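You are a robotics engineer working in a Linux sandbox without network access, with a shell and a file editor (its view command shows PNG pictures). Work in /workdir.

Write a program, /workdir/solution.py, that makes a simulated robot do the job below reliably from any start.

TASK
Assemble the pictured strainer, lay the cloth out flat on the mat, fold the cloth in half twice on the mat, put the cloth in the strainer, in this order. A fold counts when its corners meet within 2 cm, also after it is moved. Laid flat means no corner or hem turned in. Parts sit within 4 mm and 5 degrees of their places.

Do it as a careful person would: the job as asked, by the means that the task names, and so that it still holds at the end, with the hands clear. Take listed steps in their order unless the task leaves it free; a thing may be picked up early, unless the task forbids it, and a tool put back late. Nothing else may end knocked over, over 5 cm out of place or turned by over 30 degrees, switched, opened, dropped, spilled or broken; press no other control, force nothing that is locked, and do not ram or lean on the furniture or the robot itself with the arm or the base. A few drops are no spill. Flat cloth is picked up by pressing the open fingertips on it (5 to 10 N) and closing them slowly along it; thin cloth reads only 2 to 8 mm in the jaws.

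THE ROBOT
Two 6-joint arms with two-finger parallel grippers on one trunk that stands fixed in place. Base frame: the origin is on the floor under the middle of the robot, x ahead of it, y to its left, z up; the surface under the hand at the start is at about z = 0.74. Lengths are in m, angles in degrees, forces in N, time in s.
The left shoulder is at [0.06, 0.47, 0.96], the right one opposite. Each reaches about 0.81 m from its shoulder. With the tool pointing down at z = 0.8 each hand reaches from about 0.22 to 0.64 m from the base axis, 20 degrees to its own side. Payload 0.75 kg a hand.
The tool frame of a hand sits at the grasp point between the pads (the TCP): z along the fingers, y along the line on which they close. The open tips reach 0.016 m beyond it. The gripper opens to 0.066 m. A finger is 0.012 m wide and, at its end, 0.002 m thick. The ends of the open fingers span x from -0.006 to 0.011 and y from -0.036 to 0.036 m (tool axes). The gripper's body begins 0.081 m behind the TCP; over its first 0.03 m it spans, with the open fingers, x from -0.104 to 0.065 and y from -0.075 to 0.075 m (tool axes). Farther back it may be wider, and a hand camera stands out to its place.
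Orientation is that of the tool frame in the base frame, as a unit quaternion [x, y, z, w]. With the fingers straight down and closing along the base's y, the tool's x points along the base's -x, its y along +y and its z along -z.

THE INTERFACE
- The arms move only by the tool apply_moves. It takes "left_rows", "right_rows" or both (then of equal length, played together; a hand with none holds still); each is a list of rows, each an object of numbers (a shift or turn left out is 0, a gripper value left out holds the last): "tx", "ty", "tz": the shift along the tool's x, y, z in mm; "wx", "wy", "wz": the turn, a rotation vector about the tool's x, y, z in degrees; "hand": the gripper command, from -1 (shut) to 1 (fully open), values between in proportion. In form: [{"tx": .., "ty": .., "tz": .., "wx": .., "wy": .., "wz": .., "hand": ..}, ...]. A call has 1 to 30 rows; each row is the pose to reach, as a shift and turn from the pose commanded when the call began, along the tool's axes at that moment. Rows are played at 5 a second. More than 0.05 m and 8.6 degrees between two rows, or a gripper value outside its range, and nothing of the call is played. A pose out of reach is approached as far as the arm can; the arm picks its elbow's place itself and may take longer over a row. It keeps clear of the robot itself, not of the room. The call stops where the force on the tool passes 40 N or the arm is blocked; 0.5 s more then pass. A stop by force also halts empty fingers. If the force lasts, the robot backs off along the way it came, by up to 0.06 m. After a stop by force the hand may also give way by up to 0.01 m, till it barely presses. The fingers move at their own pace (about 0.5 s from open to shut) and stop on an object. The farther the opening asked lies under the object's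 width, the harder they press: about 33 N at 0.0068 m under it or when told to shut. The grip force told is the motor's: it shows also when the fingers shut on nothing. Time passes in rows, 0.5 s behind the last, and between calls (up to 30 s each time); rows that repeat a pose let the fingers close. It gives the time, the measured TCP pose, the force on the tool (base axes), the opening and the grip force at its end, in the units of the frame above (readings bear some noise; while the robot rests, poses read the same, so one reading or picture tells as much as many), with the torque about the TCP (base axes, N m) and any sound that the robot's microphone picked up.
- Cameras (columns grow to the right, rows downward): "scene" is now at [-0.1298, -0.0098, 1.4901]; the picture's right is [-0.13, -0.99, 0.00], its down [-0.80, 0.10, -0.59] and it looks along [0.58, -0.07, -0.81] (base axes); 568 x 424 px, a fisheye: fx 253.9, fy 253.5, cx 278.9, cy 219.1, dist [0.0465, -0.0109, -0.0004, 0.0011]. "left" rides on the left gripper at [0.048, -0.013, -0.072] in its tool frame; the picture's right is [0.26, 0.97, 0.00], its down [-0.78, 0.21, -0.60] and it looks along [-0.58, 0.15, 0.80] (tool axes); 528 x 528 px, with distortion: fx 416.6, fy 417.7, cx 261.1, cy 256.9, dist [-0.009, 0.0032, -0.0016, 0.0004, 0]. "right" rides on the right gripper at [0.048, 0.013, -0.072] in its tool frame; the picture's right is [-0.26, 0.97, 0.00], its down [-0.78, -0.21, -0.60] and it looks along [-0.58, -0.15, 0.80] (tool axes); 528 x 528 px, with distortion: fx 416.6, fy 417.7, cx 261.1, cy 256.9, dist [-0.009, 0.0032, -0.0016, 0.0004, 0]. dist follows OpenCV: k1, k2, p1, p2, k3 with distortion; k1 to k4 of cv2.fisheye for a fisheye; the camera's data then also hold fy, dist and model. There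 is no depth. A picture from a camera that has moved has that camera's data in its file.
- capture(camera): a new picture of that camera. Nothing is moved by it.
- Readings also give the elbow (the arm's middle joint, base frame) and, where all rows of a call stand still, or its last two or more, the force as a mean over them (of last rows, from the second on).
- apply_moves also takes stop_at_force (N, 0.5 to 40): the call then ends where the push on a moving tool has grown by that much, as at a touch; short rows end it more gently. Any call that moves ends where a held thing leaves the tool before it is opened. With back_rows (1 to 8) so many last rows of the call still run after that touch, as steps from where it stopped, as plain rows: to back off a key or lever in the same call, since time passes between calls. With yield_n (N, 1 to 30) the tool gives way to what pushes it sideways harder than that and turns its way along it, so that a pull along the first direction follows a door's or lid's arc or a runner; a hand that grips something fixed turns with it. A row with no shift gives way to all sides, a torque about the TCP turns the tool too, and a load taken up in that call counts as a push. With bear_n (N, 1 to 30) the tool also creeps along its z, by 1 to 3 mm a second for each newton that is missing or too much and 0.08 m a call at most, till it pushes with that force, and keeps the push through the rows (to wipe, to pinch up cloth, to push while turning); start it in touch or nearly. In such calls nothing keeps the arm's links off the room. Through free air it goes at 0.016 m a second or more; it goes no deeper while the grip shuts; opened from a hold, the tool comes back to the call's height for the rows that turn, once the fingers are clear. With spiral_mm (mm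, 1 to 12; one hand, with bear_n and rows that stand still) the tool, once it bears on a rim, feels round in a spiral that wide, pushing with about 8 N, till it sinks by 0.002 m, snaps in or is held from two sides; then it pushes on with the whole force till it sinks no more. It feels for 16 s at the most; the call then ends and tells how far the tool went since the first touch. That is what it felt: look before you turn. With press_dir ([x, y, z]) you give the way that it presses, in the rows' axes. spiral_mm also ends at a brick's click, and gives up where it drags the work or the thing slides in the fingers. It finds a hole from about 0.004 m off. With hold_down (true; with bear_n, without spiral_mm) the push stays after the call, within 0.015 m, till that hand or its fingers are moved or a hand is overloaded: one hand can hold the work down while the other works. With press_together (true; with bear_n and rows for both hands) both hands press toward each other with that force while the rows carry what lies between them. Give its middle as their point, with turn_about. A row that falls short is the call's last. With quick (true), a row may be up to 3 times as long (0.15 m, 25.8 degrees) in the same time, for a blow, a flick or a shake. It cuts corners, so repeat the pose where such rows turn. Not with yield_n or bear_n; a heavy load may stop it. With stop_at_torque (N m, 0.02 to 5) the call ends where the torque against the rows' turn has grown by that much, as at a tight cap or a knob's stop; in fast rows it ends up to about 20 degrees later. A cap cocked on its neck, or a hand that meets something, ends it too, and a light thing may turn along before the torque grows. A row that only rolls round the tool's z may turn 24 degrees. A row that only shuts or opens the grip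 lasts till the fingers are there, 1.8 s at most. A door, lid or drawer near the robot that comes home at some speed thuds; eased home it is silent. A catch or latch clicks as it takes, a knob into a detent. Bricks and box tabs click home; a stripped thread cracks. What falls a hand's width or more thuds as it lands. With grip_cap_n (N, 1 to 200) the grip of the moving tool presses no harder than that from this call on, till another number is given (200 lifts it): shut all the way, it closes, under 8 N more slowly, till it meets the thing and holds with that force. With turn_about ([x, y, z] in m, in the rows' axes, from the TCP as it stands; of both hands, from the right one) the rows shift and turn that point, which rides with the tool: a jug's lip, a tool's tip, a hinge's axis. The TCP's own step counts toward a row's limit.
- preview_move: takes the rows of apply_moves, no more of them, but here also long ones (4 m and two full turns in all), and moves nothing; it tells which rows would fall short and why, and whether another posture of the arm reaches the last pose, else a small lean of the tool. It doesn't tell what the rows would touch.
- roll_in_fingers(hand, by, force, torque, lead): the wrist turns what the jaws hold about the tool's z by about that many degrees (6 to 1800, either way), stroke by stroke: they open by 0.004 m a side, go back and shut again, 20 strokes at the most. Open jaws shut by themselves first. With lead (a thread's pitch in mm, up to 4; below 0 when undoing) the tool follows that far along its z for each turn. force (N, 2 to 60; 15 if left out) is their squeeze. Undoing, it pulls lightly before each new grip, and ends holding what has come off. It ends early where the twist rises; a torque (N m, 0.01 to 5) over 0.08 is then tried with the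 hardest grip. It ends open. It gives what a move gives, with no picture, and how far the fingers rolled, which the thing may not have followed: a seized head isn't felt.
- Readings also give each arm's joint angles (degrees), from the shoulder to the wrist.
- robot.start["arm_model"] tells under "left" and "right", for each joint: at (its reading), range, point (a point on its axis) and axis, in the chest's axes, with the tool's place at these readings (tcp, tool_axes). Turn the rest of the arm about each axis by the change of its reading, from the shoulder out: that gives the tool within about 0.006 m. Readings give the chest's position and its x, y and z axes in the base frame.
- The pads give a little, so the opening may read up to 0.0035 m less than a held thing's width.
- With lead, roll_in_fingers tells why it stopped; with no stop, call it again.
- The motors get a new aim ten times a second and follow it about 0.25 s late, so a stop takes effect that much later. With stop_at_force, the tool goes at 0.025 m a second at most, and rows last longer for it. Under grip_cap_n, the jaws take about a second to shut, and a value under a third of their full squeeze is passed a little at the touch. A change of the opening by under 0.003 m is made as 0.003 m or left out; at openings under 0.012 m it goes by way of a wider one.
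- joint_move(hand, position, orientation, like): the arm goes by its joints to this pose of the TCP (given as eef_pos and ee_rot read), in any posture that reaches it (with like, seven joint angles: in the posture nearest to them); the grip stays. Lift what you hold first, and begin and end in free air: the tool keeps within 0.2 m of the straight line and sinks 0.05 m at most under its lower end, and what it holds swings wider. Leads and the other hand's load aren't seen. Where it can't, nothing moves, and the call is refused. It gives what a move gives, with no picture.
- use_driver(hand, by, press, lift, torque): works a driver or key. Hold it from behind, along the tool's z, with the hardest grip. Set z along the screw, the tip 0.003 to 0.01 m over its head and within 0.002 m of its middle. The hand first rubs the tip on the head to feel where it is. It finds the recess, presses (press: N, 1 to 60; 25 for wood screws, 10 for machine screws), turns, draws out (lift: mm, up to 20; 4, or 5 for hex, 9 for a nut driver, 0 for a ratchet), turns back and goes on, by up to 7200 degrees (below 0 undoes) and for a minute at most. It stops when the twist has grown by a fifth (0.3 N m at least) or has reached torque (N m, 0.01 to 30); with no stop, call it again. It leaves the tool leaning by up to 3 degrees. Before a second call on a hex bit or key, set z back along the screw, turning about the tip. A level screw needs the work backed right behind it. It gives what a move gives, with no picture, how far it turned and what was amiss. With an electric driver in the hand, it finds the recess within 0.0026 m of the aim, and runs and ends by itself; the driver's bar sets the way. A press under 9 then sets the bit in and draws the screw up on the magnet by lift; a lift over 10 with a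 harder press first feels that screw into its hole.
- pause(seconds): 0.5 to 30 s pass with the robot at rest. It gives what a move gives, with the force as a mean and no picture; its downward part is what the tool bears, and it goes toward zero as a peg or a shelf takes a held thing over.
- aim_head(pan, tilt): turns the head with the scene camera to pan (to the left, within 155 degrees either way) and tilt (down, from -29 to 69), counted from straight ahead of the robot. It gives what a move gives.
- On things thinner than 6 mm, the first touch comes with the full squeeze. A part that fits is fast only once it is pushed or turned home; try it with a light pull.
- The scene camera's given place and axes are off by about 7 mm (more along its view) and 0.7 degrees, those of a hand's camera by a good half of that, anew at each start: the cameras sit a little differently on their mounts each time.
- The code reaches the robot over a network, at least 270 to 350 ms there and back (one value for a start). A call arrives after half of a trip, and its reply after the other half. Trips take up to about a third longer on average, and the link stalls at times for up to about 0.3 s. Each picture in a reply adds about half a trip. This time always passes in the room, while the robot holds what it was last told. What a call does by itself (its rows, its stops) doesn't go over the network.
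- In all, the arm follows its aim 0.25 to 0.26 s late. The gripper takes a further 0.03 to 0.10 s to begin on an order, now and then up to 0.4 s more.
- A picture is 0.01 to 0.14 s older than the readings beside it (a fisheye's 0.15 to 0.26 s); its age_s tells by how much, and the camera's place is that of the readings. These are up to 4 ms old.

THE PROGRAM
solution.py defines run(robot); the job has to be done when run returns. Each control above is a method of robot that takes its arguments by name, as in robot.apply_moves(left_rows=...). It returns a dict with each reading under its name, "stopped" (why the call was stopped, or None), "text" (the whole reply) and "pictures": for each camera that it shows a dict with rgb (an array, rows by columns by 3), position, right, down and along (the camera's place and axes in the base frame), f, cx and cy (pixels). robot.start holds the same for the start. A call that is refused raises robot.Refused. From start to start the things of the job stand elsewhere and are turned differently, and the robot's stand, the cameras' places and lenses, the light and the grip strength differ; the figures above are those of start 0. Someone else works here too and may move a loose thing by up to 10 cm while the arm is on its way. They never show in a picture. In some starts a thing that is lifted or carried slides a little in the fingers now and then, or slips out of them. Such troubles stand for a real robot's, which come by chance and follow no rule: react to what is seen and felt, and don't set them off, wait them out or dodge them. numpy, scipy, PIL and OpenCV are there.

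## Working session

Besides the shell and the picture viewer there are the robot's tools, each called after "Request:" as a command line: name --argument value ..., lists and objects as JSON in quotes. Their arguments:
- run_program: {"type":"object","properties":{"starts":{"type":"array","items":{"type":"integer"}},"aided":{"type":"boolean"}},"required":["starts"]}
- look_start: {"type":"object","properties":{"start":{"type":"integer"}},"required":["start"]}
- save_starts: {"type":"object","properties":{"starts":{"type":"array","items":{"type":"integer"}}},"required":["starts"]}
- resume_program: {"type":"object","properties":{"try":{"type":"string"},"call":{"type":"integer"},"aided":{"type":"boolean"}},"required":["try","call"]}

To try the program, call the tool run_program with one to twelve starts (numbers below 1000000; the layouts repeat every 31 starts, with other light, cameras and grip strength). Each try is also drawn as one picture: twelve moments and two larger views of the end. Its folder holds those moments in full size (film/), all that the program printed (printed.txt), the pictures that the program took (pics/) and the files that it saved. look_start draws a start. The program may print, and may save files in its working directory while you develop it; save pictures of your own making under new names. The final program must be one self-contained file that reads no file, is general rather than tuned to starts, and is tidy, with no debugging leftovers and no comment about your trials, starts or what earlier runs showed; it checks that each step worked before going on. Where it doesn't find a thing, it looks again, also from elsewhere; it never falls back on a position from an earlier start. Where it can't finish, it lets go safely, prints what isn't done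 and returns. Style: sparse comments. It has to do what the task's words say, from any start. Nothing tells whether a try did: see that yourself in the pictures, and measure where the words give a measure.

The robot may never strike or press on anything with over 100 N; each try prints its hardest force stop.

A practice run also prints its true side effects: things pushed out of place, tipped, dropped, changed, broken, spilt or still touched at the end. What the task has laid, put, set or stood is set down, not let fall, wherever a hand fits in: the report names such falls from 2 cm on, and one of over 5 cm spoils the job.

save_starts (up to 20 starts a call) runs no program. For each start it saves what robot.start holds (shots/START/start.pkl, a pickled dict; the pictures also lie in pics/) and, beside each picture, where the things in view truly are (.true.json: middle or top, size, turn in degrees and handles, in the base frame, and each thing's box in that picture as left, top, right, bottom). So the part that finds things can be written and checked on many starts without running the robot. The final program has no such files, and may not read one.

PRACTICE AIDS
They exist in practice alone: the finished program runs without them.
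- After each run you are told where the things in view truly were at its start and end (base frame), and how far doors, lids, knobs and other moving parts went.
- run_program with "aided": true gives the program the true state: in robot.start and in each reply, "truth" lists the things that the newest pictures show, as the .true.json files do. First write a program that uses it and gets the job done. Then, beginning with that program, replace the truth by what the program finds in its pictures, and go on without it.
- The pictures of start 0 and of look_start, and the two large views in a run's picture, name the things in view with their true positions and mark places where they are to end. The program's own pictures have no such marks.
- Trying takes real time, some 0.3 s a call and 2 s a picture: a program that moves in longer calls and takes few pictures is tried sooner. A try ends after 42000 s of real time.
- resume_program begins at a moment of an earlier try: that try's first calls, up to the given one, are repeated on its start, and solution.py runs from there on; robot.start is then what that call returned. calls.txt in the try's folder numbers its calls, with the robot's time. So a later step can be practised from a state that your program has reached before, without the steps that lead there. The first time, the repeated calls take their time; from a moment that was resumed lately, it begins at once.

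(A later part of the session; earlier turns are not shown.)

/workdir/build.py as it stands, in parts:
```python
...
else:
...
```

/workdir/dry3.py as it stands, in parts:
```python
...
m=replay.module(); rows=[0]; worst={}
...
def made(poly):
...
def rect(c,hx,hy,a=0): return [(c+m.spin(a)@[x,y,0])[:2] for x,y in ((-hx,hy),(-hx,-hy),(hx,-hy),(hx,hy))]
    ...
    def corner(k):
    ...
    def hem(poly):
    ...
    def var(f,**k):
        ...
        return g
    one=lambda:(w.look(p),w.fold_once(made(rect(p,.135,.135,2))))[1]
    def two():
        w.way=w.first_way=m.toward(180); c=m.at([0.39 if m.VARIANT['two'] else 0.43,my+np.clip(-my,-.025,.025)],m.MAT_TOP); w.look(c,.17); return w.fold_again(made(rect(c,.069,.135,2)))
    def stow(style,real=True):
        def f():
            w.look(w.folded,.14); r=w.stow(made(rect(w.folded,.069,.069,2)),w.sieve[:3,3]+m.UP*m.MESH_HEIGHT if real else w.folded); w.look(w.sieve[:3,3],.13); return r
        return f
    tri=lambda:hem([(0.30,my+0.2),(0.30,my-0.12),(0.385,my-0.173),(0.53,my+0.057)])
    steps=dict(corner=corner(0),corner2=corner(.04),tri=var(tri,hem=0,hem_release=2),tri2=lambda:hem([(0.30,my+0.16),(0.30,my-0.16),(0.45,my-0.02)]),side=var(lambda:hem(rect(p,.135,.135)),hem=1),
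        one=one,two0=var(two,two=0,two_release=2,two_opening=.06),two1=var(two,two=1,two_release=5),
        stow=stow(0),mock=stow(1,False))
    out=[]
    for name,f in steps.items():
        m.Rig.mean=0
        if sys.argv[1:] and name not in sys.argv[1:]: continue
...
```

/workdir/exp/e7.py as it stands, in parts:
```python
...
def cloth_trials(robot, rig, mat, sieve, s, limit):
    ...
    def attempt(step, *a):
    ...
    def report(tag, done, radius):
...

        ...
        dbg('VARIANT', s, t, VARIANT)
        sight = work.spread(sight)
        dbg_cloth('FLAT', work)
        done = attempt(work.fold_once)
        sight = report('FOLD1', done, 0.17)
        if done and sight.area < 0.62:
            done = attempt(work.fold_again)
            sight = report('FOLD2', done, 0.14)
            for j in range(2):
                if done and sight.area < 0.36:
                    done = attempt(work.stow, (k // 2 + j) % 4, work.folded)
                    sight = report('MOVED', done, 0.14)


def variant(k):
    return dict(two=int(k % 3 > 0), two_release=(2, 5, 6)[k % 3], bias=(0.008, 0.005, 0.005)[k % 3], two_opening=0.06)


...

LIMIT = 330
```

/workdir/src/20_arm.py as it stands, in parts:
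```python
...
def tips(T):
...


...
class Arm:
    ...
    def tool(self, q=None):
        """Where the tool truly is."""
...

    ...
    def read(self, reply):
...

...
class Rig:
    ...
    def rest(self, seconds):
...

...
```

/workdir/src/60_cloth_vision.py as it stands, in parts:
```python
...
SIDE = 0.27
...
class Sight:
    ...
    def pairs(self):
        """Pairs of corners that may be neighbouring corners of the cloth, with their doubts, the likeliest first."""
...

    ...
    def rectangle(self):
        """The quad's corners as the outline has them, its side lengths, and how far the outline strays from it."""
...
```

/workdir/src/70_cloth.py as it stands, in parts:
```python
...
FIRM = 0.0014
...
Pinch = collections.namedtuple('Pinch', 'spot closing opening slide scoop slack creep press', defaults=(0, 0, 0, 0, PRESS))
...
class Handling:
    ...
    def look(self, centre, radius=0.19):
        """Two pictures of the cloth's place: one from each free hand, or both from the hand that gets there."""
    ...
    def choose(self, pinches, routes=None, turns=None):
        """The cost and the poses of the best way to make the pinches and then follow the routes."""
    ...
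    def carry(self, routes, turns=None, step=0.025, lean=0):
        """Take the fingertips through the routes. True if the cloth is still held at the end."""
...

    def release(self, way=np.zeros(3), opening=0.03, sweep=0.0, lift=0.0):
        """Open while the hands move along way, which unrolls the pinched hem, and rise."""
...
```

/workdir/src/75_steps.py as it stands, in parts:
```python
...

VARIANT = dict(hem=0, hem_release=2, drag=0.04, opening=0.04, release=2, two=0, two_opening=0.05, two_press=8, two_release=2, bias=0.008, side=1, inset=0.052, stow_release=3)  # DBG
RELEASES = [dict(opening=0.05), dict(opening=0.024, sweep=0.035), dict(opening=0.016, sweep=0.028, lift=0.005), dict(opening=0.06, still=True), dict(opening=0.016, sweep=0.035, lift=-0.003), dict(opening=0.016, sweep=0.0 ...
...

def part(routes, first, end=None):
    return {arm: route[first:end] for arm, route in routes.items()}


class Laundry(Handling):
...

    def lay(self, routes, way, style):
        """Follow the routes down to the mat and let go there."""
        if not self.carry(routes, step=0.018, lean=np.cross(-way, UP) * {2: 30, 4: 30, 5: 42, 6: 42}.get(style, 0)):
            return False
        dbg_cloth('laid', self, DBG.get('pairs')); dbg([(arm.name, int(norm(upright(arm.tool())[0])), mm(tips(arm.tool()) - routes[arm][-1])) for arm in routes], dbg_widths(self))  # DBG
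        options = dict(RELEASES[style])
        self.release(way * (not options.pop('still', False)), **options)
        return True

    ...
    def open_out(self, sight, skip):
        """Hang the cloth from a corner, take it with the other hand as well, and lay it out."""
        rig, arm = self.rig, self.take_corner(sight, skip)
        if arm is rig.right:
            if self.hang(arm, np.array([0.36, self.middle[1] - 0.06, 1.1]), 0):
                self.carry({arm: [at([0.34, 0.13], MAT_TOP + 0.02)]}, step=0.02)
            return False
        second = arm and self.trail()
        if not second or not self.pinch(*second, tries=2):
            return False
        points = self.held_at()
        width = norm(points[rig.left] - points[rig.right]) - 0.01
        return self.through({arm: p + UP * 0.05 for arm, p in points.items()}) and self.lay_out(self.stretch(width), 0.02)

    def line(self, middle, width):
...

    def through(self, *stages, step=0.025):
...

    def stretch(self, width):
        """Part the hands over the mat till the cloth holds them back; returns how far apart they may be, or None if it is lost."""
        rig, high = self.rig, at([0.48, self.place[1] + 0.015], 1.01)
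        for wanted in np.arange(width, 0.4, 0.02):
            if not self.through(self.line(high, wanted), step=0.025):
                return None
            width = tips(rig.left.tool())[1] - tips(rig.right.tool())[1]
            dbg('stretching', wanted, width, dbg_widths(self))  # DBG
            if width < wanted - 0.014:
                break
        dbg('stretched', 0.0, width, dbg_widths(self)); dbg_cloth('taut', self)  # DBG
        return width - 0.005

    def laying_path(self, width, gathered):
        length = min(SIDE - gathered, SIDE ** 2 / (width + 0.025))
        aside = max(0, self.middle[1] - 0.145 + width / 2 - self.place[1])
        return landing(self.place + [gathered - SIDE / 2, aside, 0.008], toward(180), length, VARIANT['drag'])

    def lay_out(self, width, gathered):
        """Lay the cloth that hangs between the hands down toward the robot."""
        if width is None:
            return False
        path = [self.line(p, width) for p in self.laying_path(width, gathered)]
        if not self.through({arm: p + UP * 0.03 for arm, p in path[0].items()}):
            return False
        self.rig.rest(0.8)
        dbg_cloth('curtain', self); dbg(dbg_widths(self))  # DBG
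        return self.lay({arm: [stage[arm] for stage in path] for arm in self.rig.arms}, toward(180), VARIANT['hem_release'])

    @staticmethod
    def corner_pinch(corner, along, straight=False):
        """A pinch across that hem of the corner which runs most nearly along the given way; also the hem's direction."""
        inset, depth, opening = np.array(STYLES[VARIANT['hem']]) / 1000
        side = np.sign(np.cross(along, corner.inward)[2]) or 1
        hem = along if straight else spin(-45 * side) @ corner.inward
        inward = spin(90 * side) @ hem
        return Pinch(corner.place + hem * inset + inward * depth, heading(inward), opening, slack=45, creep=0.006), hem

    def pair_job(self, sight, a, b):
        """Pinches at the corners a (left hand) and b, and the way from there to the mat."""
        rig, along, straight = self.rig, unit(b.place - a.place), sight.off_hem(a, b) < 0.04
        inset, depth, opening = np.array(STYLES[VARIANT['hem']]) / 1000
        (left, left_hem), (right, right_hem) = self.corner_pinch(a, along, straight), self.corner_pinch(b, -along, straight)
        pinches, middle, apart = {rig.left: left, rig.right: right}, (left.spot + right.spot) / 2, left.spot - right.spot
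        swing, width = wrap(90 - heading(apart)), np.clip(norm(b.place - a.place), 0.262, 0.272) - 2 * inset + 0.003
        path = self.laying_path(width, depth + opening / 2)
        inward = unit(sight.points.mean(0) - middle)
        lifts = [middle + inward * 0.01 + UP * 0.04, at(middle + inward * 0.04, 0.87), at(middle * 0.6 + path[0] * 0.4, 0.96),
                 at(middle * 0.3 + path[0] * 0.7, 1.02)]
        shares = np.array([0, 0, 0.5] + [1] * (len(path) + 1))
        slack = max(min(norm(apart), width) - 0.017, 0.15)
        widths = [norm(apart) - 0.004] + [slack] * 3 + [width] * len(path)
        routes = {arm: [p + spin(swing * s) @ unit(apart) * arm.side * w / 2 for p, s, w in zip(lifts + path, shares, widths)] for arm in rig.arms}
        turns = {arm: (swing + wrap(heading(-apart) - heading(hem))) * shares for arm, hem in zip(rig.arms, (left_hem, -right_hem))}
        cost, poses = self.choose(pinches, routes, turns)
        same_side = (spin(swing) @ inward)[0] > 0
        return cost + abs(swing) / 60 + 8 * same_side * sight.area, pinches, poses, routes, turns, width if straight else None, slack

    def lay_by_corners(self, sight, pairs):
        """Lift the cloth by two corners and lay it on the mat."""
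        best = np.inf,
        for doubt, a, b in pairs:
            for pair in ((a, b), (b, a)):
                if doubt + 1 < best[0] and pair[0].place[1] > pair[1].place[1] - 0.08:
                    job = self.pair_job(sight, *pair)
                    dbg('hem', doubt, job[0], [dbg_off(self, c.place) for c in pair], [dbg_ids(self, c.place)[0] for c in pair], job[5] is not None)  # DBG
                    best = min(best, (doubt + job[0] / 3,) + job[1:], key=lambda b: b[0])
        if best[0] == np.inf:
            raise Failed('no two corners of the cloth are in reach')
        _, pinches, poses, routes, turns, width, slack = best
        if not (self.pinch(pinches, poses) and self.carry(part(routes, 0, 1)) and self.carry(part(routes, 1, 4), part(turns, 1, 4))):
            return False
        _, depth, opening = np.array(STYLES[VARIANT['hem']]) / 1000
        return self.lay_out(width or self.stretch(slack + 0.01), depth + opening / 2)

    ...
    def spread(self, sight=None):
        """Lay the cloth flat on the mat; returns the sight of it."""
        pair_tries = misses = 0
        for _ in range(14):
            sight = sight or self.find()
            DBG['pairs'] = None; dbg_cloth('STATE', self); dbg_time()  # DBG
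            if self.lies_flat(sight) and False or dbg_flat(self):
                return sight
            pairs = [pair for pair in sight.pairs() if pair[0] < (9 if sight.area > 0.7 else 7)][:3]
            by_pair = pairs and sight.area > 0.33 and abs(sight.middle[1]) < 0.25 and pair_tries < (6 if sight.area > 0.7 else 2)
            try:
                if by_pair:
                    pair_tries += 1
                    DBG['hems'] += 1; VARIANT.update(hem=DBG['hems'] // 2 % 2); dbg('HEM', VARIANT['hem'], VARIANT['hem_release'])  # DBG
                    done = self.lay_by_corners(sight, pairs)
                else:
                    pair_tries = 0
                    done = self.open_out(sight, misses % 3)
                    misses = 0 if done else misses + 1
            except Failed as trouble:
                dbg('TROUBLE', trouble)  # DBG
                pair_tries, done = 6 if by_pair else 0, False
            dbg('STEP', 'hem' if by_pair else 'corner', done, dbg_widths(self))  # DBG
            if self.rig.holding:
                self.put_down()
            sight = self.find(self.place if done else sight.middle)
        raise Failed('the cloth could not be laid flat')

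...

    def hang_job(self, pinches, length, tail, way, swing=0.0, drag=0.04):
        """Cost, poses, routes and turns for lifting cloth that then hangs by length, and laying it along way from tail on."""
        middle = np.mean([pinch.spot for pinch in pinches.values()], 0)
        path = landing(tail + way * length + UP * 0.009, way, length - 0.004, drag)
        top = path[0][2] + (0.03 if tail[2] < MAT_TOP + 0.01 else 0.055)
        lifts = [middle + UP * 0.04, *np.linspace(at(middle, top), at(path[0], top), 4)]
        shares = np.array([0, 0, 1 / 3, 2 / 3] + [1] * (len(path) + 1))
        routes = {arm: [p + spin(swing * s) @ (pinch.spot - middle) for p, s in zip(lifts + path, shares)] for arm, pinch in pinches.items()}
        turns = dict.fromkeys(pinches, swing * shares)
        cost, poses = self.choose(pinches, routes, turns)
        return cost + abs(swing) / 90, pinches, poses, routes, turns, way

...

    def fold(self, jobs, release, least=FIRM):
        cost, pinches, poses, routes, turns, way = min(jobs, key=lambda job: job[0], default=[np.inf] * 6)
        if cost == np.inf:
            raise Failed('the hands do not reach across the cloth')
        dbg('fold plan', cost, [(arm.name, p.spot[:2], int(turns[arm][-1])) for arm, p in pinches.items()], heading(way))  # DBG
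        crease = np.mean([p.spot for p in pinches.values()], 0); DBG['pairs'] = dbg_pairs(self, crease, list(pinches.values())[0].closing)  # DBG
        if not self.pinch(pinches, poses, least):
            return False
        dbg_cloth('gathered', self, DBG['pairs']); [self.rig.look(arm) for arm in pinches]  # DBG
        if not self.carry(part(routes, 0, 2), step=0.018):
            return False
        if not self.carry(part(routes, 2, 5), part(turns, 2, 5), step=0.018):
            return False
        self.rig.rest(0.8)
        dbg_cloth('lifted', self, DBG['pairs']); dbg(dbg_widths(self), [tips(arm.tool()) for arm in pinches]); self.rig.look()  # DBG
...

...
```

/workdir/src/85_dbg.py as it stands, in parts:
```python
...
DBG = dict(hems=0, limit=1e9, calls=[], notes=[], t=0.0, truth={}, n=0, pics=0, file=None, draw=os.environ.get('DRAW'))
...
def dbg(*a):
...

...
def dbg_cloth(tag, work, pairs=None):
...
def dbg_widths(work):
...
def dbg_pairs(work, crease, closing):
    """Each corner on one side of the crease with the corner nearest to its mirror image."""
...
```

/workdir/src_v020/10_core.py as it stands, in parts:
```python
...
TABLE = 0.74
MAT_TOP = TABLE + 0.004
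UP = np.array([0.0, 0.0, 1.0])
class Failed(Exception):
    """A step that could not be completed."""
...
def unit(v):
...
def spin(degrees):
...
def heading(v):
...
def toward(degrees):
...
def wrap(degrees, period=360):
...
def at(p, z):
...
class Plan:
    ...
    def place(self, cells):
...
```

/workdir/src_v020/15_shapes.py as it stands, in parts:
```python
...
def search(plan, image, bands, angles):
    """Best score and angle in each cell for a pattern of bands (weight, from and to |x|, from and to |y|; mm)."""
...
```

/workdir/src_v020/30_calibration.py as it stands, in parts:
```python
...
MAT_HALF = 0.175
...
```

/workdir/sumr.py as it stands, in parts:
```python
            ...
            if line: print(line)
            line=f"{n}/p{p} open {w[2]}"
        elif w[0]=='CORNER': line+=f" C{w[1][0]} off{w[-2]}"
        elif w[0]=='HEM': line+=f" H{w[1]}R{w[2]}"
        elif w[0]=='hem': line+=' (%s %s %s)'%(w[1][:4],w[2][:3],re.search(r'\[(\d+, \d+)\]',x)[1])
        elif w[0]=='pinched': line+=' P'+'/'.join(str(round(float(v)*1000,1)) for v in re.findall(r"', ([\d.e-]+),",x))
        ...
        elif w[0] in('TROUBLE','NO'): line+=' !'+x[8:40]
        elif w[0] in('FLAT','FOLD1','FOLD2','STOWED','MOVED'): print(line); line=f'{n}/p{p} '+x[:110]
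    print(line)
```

View /workdir/v/a.png

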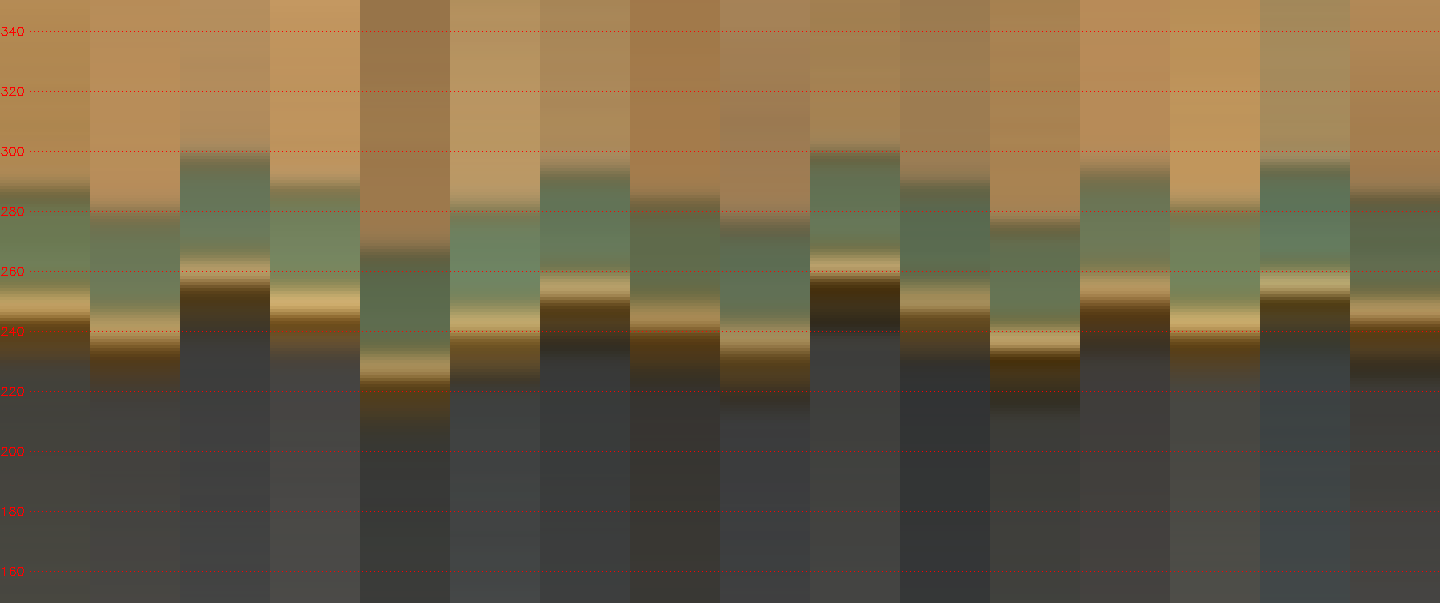

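```bash
cd /workdir && cp -r src src_v022 && python3 - <<'E'
f='src/75_steps.py'; s=open(f).read()
a=s.index("VARIANT = dict"); b=s.index("def part(routes")
s=s[:a]+'''VARIANT = dict(hem=0, hem_release='plain', near=0, opening=0.04, two_opening=0.06, two_press=8, bias=0.007, inset=0.052, edge=1)  # DBG
RELEASES = dict(sweep=(30, dict(opening=0.016, sweep=0.028, lift=0.005)), wide=(0, dict(opening=0.06)), plain=(0, dict(opening=0.03)), back=(-25, dict(opening=0.03)), ahead=(30, dict(opening=0.03)), low=(0, dict(opening=0.04, lift=-0.007)))  # DBG
# Where the fingertips meet, along the hem and inward from a corner, and their opening (mm).
STYLES = [(14, 11, 32), (14, 16, 40)]
PLEAT = 0.015
AWAY = toward(0)


def landing(end, way, length, drag=0.04):
    """A way for the fingertips that lays hanging cloth down so that it trails behind them."""
    s = np.linspace(0, 1, 8)[:, None]
    path = end - way * (length + drag) * (1 - s) + UP * (length - 0.004) * (1 - 0.25 * s - 0.75 * s ** 2.5)
    return [path[0] + UP * 0.03, *path]


'''+s[b:]
s=s.replace('''    def lay(self, routes, way, style):''','''    def over_edge(self, end, length):
        """A landing that draws the hanging cloth up over the table's near edge, which unrolls its hem."""
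        x, z = self.middle[0] - MAT_HALF, TABLE + length
        return [at([x + dx, end[1]], z + dz) for dx, dz in ((0.02, 0.04), (-0.08, 0.025), (-0.08, -0.035), (0.01, -0.035))] + [end]

    def lay(self, routes, way, style):''')
s=s.replace('''        if not self.carry(routes, step=0.018, lean=np.cross(-way, UP) * {2: 30, 4: 30, 5: 42, 6: 42}.get(style, 0)):''','''        lean, options = RELEASES[style]
        if not self.carry(routes, step=0.018, lean=np.cross(-way, UP) * lean):''')
s=s.replace('''        options = dict(RELEASES[style])
        self.release(way * (not options.pop('still', False)), **options)''','''        self.release(way * ('sweep' in options), **options)''')
s=s.replace("self.lay_out(self.stretch(width), 0.02)","self.lay_out(self.stretch(width), 0.02, False, 'sweep')")
a=s.index("    def stretch(self"); b=s.index("    @staticmethod\n    def corner_pinch")
s=s[:a]+'''    def stretch(self, width):
        """Part the hands over the mat till the cloth just holds them back; returns how far apart they are then, or None if it is lost."""
        rig, high, lags = self.rig, at([0.45, self.place[1] + 0.015], 1.01), []
        for wanted in np.arange(width - 0.012, 0.4, 0.012):
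            if not self.through(self.line(high, wanted), step=0.025):
                return None
            width = tips(rig.left.tool())[1] - tips(rig.right.tool())[1]
            dbg('stretching', wanted, width, dbg_widths(self))  # DBG
            lags.append(wanted - width)
            if len(lags) > 2 and lags[-1] > min(np.min(lags[1:]), 0.003) + 0.0045:
                break
        dbg('stretched', 0.0, width, dbg_widths(self)); dbg_cloth('taut', self)  # DBG
        return width - 0.002

    def laying_path(self, width, gathered, away):
        length = min(SIDE - gathered, SIDE ** 2 / (width + 0.025))
        end = self.place + [0, max(0, self.middle[1] - 0.145 + width / 2 - self.place[1]), 0.008]
        ahead = AWAY * (SIDE / 2 - gathered)
        return self.over_edge(end + ahead, SIDE - gathered) if away else landing(end - ahead, -AWAY, length)

    def lay_out(self, width, gathered, away, style):
        """Lay the cloth that hangs between the hands down, away from the robot or toward it."""
        if width is None:
            return False
        first, *path = [self.line(p, width) for p in self.laying_path(width, gathered, away)]
        if not self.through(first):
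            return False
        self.rig.rest(0.8)
        dbg_cloth('curtain', self); dbg(dbg_widths(self))  # DBG
        return self.lay({arm: [stage[arm] for stage in path] for arm in self.rig.arms}, AWAY if away else -AWAY, style)

'''+s[b:]
s=s.replace('''        path = self.laying_path(width, depth + opening / 2)
        inward = unit(sight.points.mean(0) - middle)
''','''        inward = unit(sight.points.mean(0) - middle)
        near = (spin(swing) @ inward)[0] > 0
        away = not near or VARIANT['near']
        path = self.laying_path(width, depth + opening / 2, away)
''')
s=s.replace('''        same_side = (spin(swing) @ inward)[0] > 0
        return cost + abs(swing) / 60 + 8 * same_side * sight.area, pinches, poses, routes, turns, width if straight else None, slack''','''        return cost + abs(swing) / 60 + 3 * near, pinches, poses, routes, turns, width if straight else None, slack, away, near''')
s=s.replace("_, pinches, poses, routes, turns, width, slack = best\n","_, pinches, poses, routes, turns, width, slack, away, near = best\n        dbg('chosen', 'near' if near else 'far', 'away' if away else 'toward')  # DBG\n")
s=s.replace("self.lay_out(width or self.stretch(slack + 0.01), depth + opening / 2)","self.lay_out(width or self.stretch(slack + 0.01), depth + opening / 2, away, 'plain' if near else VARIANT['hem_release'])")
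s=s.replace("DBG['hems'] += 1; VARIANT.update(hem=DBG['hems'] // 2 % 2); dbg","DBG['hems'] += 1; VARIANT.update(hem=DBG['hems'] // 3 % 2, hem_release=('plain', 'back', 'low')[DBG['hems'] % 3], near=DBG['hems'] // 2 % 2); dbg")
a=s.index("    def hang_job("); b=s.index("    def fold(self, jobs")
s=s[:a]+'''    def hang_job(self, pinches, path, way, swing=0.0):
        """Cost, poses, routes and turns for lifting the pinched cloth and laying it along the path."""
        middle = np.mean([pinch.spot for pinch in pinches.values()], 0)
        lifts = [middle + UP * 0.04, *np.linspace(at(middle, path[0][2]), path[0], 4)]
        shares = np.array([0, 0, 1 / 3, 2 / 3] + [1] * len(path))
        routes = {arm: [p + spin(swing * s) @ (pinch.spot - middle) for p, s in zip(lifts + path[1:], shares)] for arm, pinch in pinches.items()}
        turns = dict.fromkeys(pinches, swing * shares)
        cost, poses = self.choose(pinches, routes, turns)
        return cost + abs(swing) / 90, pinches, poses, routes, turns, way

'''+s[b:]
a=s.index("    def fold(self, jobs")
s=s[:a]+'''    def fold(self, job, release, least=FIRM):
        cost, pinches, poses, routes, turns, way = job
        if cost == np.inf:
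            raise Failed('the hands do not reach across the cloth')
        dbg('fold plan', cost, [(arm.name, p.spot[:2], int(turns[arm][-1])) for arm, p in pinches.items()], heading(way))  # DBG
        crease = np.mean([p.spot for p in pinches.values()], 0); DBG['pairs'] = dbg_pairs(self, crease, list(pinches.values())[0].closing)  # DBG
        if not self.pinch(pinches, poses, least):
            return False
        dbg_cloth('gathered', self, DBG['pairs']); [self.rig.look(arm) for arm in pinches]  # DBG
        if not (self.carry(part(routes, 0, 2), step=0.018) and self.carry(part(routes, 2, 5), part(turns, 2, 5), step=0.018)):
            return False
        self.rig.rest(0.8)
        dbg_cloth('lifted', self, DBG['pairs']); dbg(dbg_widths(self), [tips(arm.tool()) for arm in pinches]); self.rig.look()  # DBG
        return self.lay(part(routes, 5), way, release)

    def fold_once(self, sight):
        """Lift the cloth along its middle line, so that both halves hang, and lay it down with the hems toward the robot."""
        quad, y = sight.rectangle()[0], self.middle[1]
        ends = (quad[0] + quad[3]) / 2, (quad[1] + quad[2]) / 2
        along, self.folded = unit(ends[0] - ends[1]), at([self.middle[0] - 0.07, y + np.clip(-y, -0.025, 0.025)], MAT_TOP)
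        pinches = {arm: Pinch(end - along * arm.side * 0.025 + spin(90) @ along * 0.002, heading(along) + 90, VARIANT['opening']) for arm, end in zip(self.rig.arms, ends)}
        end = self.folded + AWAY * (SIDE / 4 - PLEAT) + UP * 0.009
        path = self.over_edge(end, SIDE / 2 - PLEAT) if VARIANT['edge'] else landing(end, AWAY, SIDE / 2 - PLEAT)
        return self.fold(self.hang_job(pinches, path, AWAY, wrap(90 - heading(along))), 'sweep')

    def fold_again(self, sight):
        """The same with the left hand across the strip. The half that lands on top is pushed out by the bend, so it is taken shorter."""
        quad, way = sight.quad(), toward(90)
        along = unit(quad[0] + quad[3] - quad[1] - quad[2])
        self.folded = at([self.middle[0] - 0.07, max(-0.03, self.middle[1] - 0.07)], MAT_TOP)
        pinch = Pinch(quad.mean(0) - along * VARIANT['bias'], heading(along), VARIANT['two_opening'], press=VARIANT['two_press'])
        path = landing(self.folded + way * (SIDE / 4 - PLEAT) + UP * 0.009, way, SIDE / 2 - PLEAT)
        return self.fold(self.hang_job({self.rig.left: pinch}, path, way, wrap(90 - heading(along))), 'sweep', 0.003)

    # ------------------------------------------------------------ stowing

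    def stow(self, sight, place):
        """Take the folded cloth by a pleat behind its four corners, and lay it into the sieve."""
        quad, way = sight.quad(), toward(-135)
        outward = unit(quad[1] - quad.mean(0))
        pinch = Pinch(quad[1] - outward * VARIANT['inset'], heading(outward), 0.066, press=10)
        first, *path = landing(place + way * (0.095 - VARIANT['inset'] - PLEAT) + UP * 0.009, way, 0.19 - VARIANT['inset'] - PLEAT)
        dbg('stow', place)  # DBG
        job = self.hang_job({self.rig.right: pinch}, [first + UP * 0.025] + path, way, wrap(heading(way) - heading(outward)))
        return self.fold(job, 'wide', 0.005)
'''
open(f,'w').write(s)

f='exp/e7.py'; s=open(f).read()
s=s.replace('''            for j in range(2):
                if done and sight.area < 0.36:
                    done = attempt(work.stow, (k // 2 + j) % 4, work.folded)
                    sight = report('MOVED', done, 0.14)''','''            if done and sight.area < 0.36:
                done = attempt(work.stow, work.folded)
                sight = report('MOVED', done, 0.14)''')
s=s.replace("return dict(two=int(k % 3 > 0), two_release=(2, 5, 6)[k % 3], bias=(0.008, 0.005, 0.005)[k % 3], two_opening=0.06)","return dict(edge=int(k % 3 > 0))")
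s=s.replace("LIMIT = 330","LIMIT = 400")
open(f,'w').write(s)
f='sumr.py'; s=open(f).read()
s=s.replace("        elif w[0]=='hem':","        elif w[0]=='chosen': line+=' '+w[1]+'-'+w[2]\n        elif w[0]=='hem':")
s=s.replace("""line=f"{n}/p{p} open {w[2]}\"""","""line=f"{n}/p{p} open {w[2]}"+detail(x)""")
s=s.replace("run=sys.argv[1]","""import numpy as np
def detail(x):
    if float(x.split()[2])<0.75: return ''
    c=np.array(eval(re.search(r'(\\[\\[.*?\\]\\])',x)[1]),float); c=c[np.argsort((np.degrees(np.arctan2(*(c-c.mean(0))[:,1::-1].T))-90)%360)]
    n=np.linalg.norm; return ' [z %s sides %s shear %.1f]'%(' '.join('%d'%z for z in c[:,2]),' '.join('%d'%s for s in n(c-np.roll(c,-1,0),axis=1)),np.degrees((n(c[0]-c[2])-n(c[1]-c[3]))/382))
run=sys.argv[1]""")
s=s.replace("line=f'{n}/p{p} '+x[:110]","line=f'{n}/p{p} '+(x[:14] if w[0]=='FLAT' else re.sub(r'(most \\d+).*',r'\\1',x))")
open(f,'w').write(s)
f='dry3.py'; s=open(f).read()
a=s.index("    one=lambda"); b=s.index("    out=[]")
s=s[:a]+'''    one=lambda:(w.look(p),w.fold_once(made(rect(p,.135,.135,2))))[1]
    def two():
        c=m.at([0.383,my+np.clip(-my,-.025,.025)],m.MAT_TOP); w.look(c,.17); return w.fold_again(made(rect(c,.069,.135,2)))
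    def stow(real=True):
        def f():
            w.look(w.folded,.14); r=w.stow(made(rect(w.folded,.069,.069,2)),w.sieve[:3,3]+m.UP*m.MESH_HEIGHT if real else w.folded); w.look(w.sieve[:3,3],.13); return r
        return f
    def only(poly,k):
        s=made(poly); w.look(s.middle); return w.lay_by_corners(s,[q for q in s.pairs() if (q[1].place+q[2].place)[0]*k>2*k*s.middle[0]+.1])
    tri=lambda:hem([(0.30,my+0.2),(0.30,my-0.12),(0.385,my-0.173),(0.53,my+0.057)])
    steps=dict(corner=corner(0),corner2=corner(.04),tri=var(tri,hem=0,hem_release='back'),tri2=var(lambda:hem([(0.30,my+0.16),(0.30,my-0.16),(0.45,my-0.02)]),hem_release='low'),
        far=var(lambda:only(rect(p,.135,.135),1),hem=1,hem_release='plain'),near0=var(lambda:only(rect(p,.135,.135),-1),near=0),near1=var(lambda:only(rect(p,.135,.135),-1),near=1),
        one=var(one,edge=1),one0=var(one,edge=0),two=two,stow=stow(),mock=stow(False))
'''+s[b:]
open(f,'w').write(s)
E
python3 build.py exp/e7.py fresh && python3 dry3.py; grep -E "=====|chosen|fold plan|\[\('left', -?[0-9]" /tmp/dbg.txt | cut -c10-130 | tail -40
```

```text
-0.05 corner True rows 188 cpu 1.7 {'jump': 0.275, 'gap': 0.111}
-0.05 corner2 True rows 200 cpu 2.1 {'jump': 0.369, 'gap': 0.1}
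-0.05 tri True rows 98 cpu 5.1 {'jump': 0.23, 'gap': 0.011}
-0.05 tri2 True rows 110 cpu 3.3 {'jump': 0.198, 'gap': 0.011}
-0.05 far True rows 120 cpu 2.6 {'jump': 0.161, 'gap': 0.013}
-0.05 near0 True rows 114 cpu 4.1 {'jump': 0.255, 'gap': 0.02}
-0.05 near1 True rows 116 cpu 3.8 {'jump': 0.138, 'gap': 0.02}
-0.05 one FAILED the hands do not reach across the cloth rows 21 cpu 3.9 {'jump': 0.121, 'gap': 0.02}
-0.05 one0 True rows 85 cpu 1.2 {'jump': 0.136, 'gap': 0.017}
-0.05 two True rows 130 cpu 0.8 {'jump': 0.191, 'gap': 0.014}
-0.05 stow True rows 153 cpu 1.2 {'jump': 0.14, 'gap': 0.018}
-0.05 mock True rows 149 cpu 1.2 {'jump': 0.198, 'gap': 0.018}
0 corner True rows 187 cpu 1.7 {'jump': 0.294, 'gap': 0.112}
0 corner2 True rows 202 cpu 2.1 {'jump': 0.333, 'gap': 0.098}
0 tri True rows 104 cpu 5.6 {'jump': 0.202, 'gap': 0.011}
0 tri2 True rows 119 cpu 3.1 {'jump': 0.227, 'gap': 0.011}
0 far True rows 122 cpu 2.8 {'jump': 0.183, 'gap': 0.018}
0 near0 True rows 113 cpu 4.6 {'jump': 0.145, 'gap': 0.019}
0 near1 True rows 112 cpu 4.0 {'jump': 0.145, 'gap': 0.019}
0 one FAILED the hands do not reach across the cloth rows 19 cpu 4.0 {'jump': 0.145, 'gap': 0.033}
0 one0 True rows 85 cpu 1.2 {'jump': 0.11, 'gap': 0.033}
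0 two True rows 133 cpu 0.8 {'jump': 0.142, 'gap': 0.017}
0 stow True rows 152 cpu 1.1 {'jump': 0.138, 'gap': 0.018}
0 mock True rows 148 cpu 1.2 {'jump': 0.198, 'gap': 0.018}
0.05 corner True rows 196 cpu 1.7 {'jump': 0.317, 'gap': 0.112}
0.05 corner2 True rows 208 cpu 2.1 {'jump': 0.271, 'gap': 0.097}
0.05 tri True rows 98 cpu 4.8 {'jump': 0.167, 'gap': 0.014}
0.05 tri2 True rows 130 cpu 12.7 {'jump': 0.186, 'gap': 0.011}
0.05 far True rows 120 cpu 2.8 {'jump': 0.185, 'gap': 0.012}
0.05 near0 True rows 114 cpu 4.2 {'jump': 0.172, 'gap': 0.02}
0.05 near1 True rows 116 cpu 3.8 {'jump': 0.144, 'gap': 0.02}
0.05 one FAILED the hands do not reach across the cloth rows 21 cpu 3.7 {'jump': 0.122, 'gap': 0.02}
0.05 one0 True rows 86 cpu 1.2 {'jump': 0.131, 'gap': 0.019}
0.05 two True rows 132 cpu 0.8 {'jump': 0.174, 'gap': 0.017}
0.05 stow True rows 153 cpu 1.2 {'jump': 0.139, 'gap': 0.069}
0.05 mock True rows 127 cpu 1.2 {'jump': 0.239, 'gap': 0.362}
0.1 corner True rows 200 cpu 1.7 {'jump': 0.284, 'gap': 0.112}
0.1 corner2 True rows 241 cpu 2.1 {'jump': 0.28, 'gap': 0.096}
0.1 tri True rows 99 cpu 4.8 {'jump': 0.175, 'gap': 0.014}
0.1 tri2 True rows 128 cpu 15.0 {'jump': 0.228, 'gap': 0.011}
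0.1 far FAILED no two corners of the cloth are in reach rows 21 cpu 1.3 {'jump': 0.133, 'gap': 0.021}
0.1 near0 True rows 94 cpu 3.7 {'jump': 0.301, 'gap': 0.021}
0.1 near1 True rows 116 cpu 3.7 {'jump': 0.133, 'gap': 0.021}
0.1 one FAILED the hands do not reach across the cloth rows 21 cpu 3.9 {'jump': 0.133, 'gap': 0.021}
0.1 one0 True rows 85 cpu 1.3 {'jump': 0.23, 'gap': 0.021}
0.1 two True rows 128 cpu 0.8 {'jump': 0.239, 'gap': 0.027}
0.1 stow True rows 149 cpu 1.1 {'jump': 0.142, 'gap': 0.019}
0.1 mock True rows 149 cpu 1.1 {'jump': 0.134, 'gap': 0.019}
 ===== 0.05 mock
 fold plan 2.0649 [('right', array([ 0.3587, -0.0532]), -1)] -135.0
 ===== 0.1 corner
 pinched [('left', 0.002, array([-0., -0., -0.]))] [42]
 [('left', 27, array([-0.,  0.,  0.])), ('right', 28, array([0., 0., 0.]))] [2.0, 2.0]
 ===== 0.1 corner2
 pinched [('left', 0.002, array([-0., -0., -0.]))] [42]
 [('left', 27, array([-0.,  0.,  0.])), ('right', 28, array([0., 0., 0.]))] [2.0, 2.0]
 ===== 0.1 tri
 chosen far away
 pinched [('left', 0.002, array([-0.,  0., -0.])), ('right', 0.002, array([-0., -0., -0.]))] [32, 32]
 [('left', 23, array([-0., -0.,  0.])), ('right', 23, array([-0., -0., -0.]))] [2.0, 2.0]
 ===== 0.1 tri2
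 chosen far away
 pinched [('left', 0.002, array([-0.,  0., -0.])), ('right', 0.002, array([-0., -0., -0.]))] [32, 32]
 [('left', 0, array([-0.,  0.,  0.])), ('right', 19, array([-0., -0., -0.]))] [2.0, 2.0]
 ===== 0.1 far
 ===== 0.1 near0
 chosen near toward
 pinched [('left', 0.002, array([-0.,  0., -0.])), ('right', 0.002, array([-0., -0., -0.]))] [40, 40]
 [('left', 0, array([-0.,  0., -0.])), ('right', 0, array([-0., -0., -0.]))] [2.0, 2.0]
 ===== 0.1 near1
 chosen near away
 pinched [('left', 0.002, array([-0.,  0., -0.])), ('right', 0.002, array([-0., -0., -0.]))] [40, 40]
 [('left', 0, array([-0.,  0.,  0.])), ('right', 19, array([-0., -0., -0.]))] [2.0, 2.0]
 ===== 0.1 one
 ===== 0.1 one0
 fold plan 1.4605 [('left', array([0.4338, 0.1899]), -2), ('right', array([ 0.4423, -0.0301]), -2)] 0.0
 pinched [('left', 0.002, array([-0.,  0., -0.])), ('right', 0.002, array([-0., -0., -0.]))] [40, 40]
 [('left', 27, array([-0.,  0.,  0.])), ('right', 15, array([-0., -0.,  0.]))] [2.0, 2.0]
 ===== 0.1 two
 fold plan 0.974 [('left', array([0.3833, 0.068 ]), -2)] 90.0
 pinched [('left', 0.002, array([-0.,  0., -0.]))] [60]
 pinched [('left', 0.002, array([-0.,  0., -0.]))] [66]
 pinched [('left', 0.002, array([-0.,  0., -0.]))] [66]
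 [('left', 28, array([ 0., -0.,  0.]))] [2.0, 2.0]
 ===== 0.1 stow
 fold plan 0.7748 [('right', array([ 0.3587, -0.0032]), -1)] -135.0
 ===== 0.1 mock
 fold plan 2.915 [('right', array([ 0.3587, -0.0032]), -1)] -135.0
```

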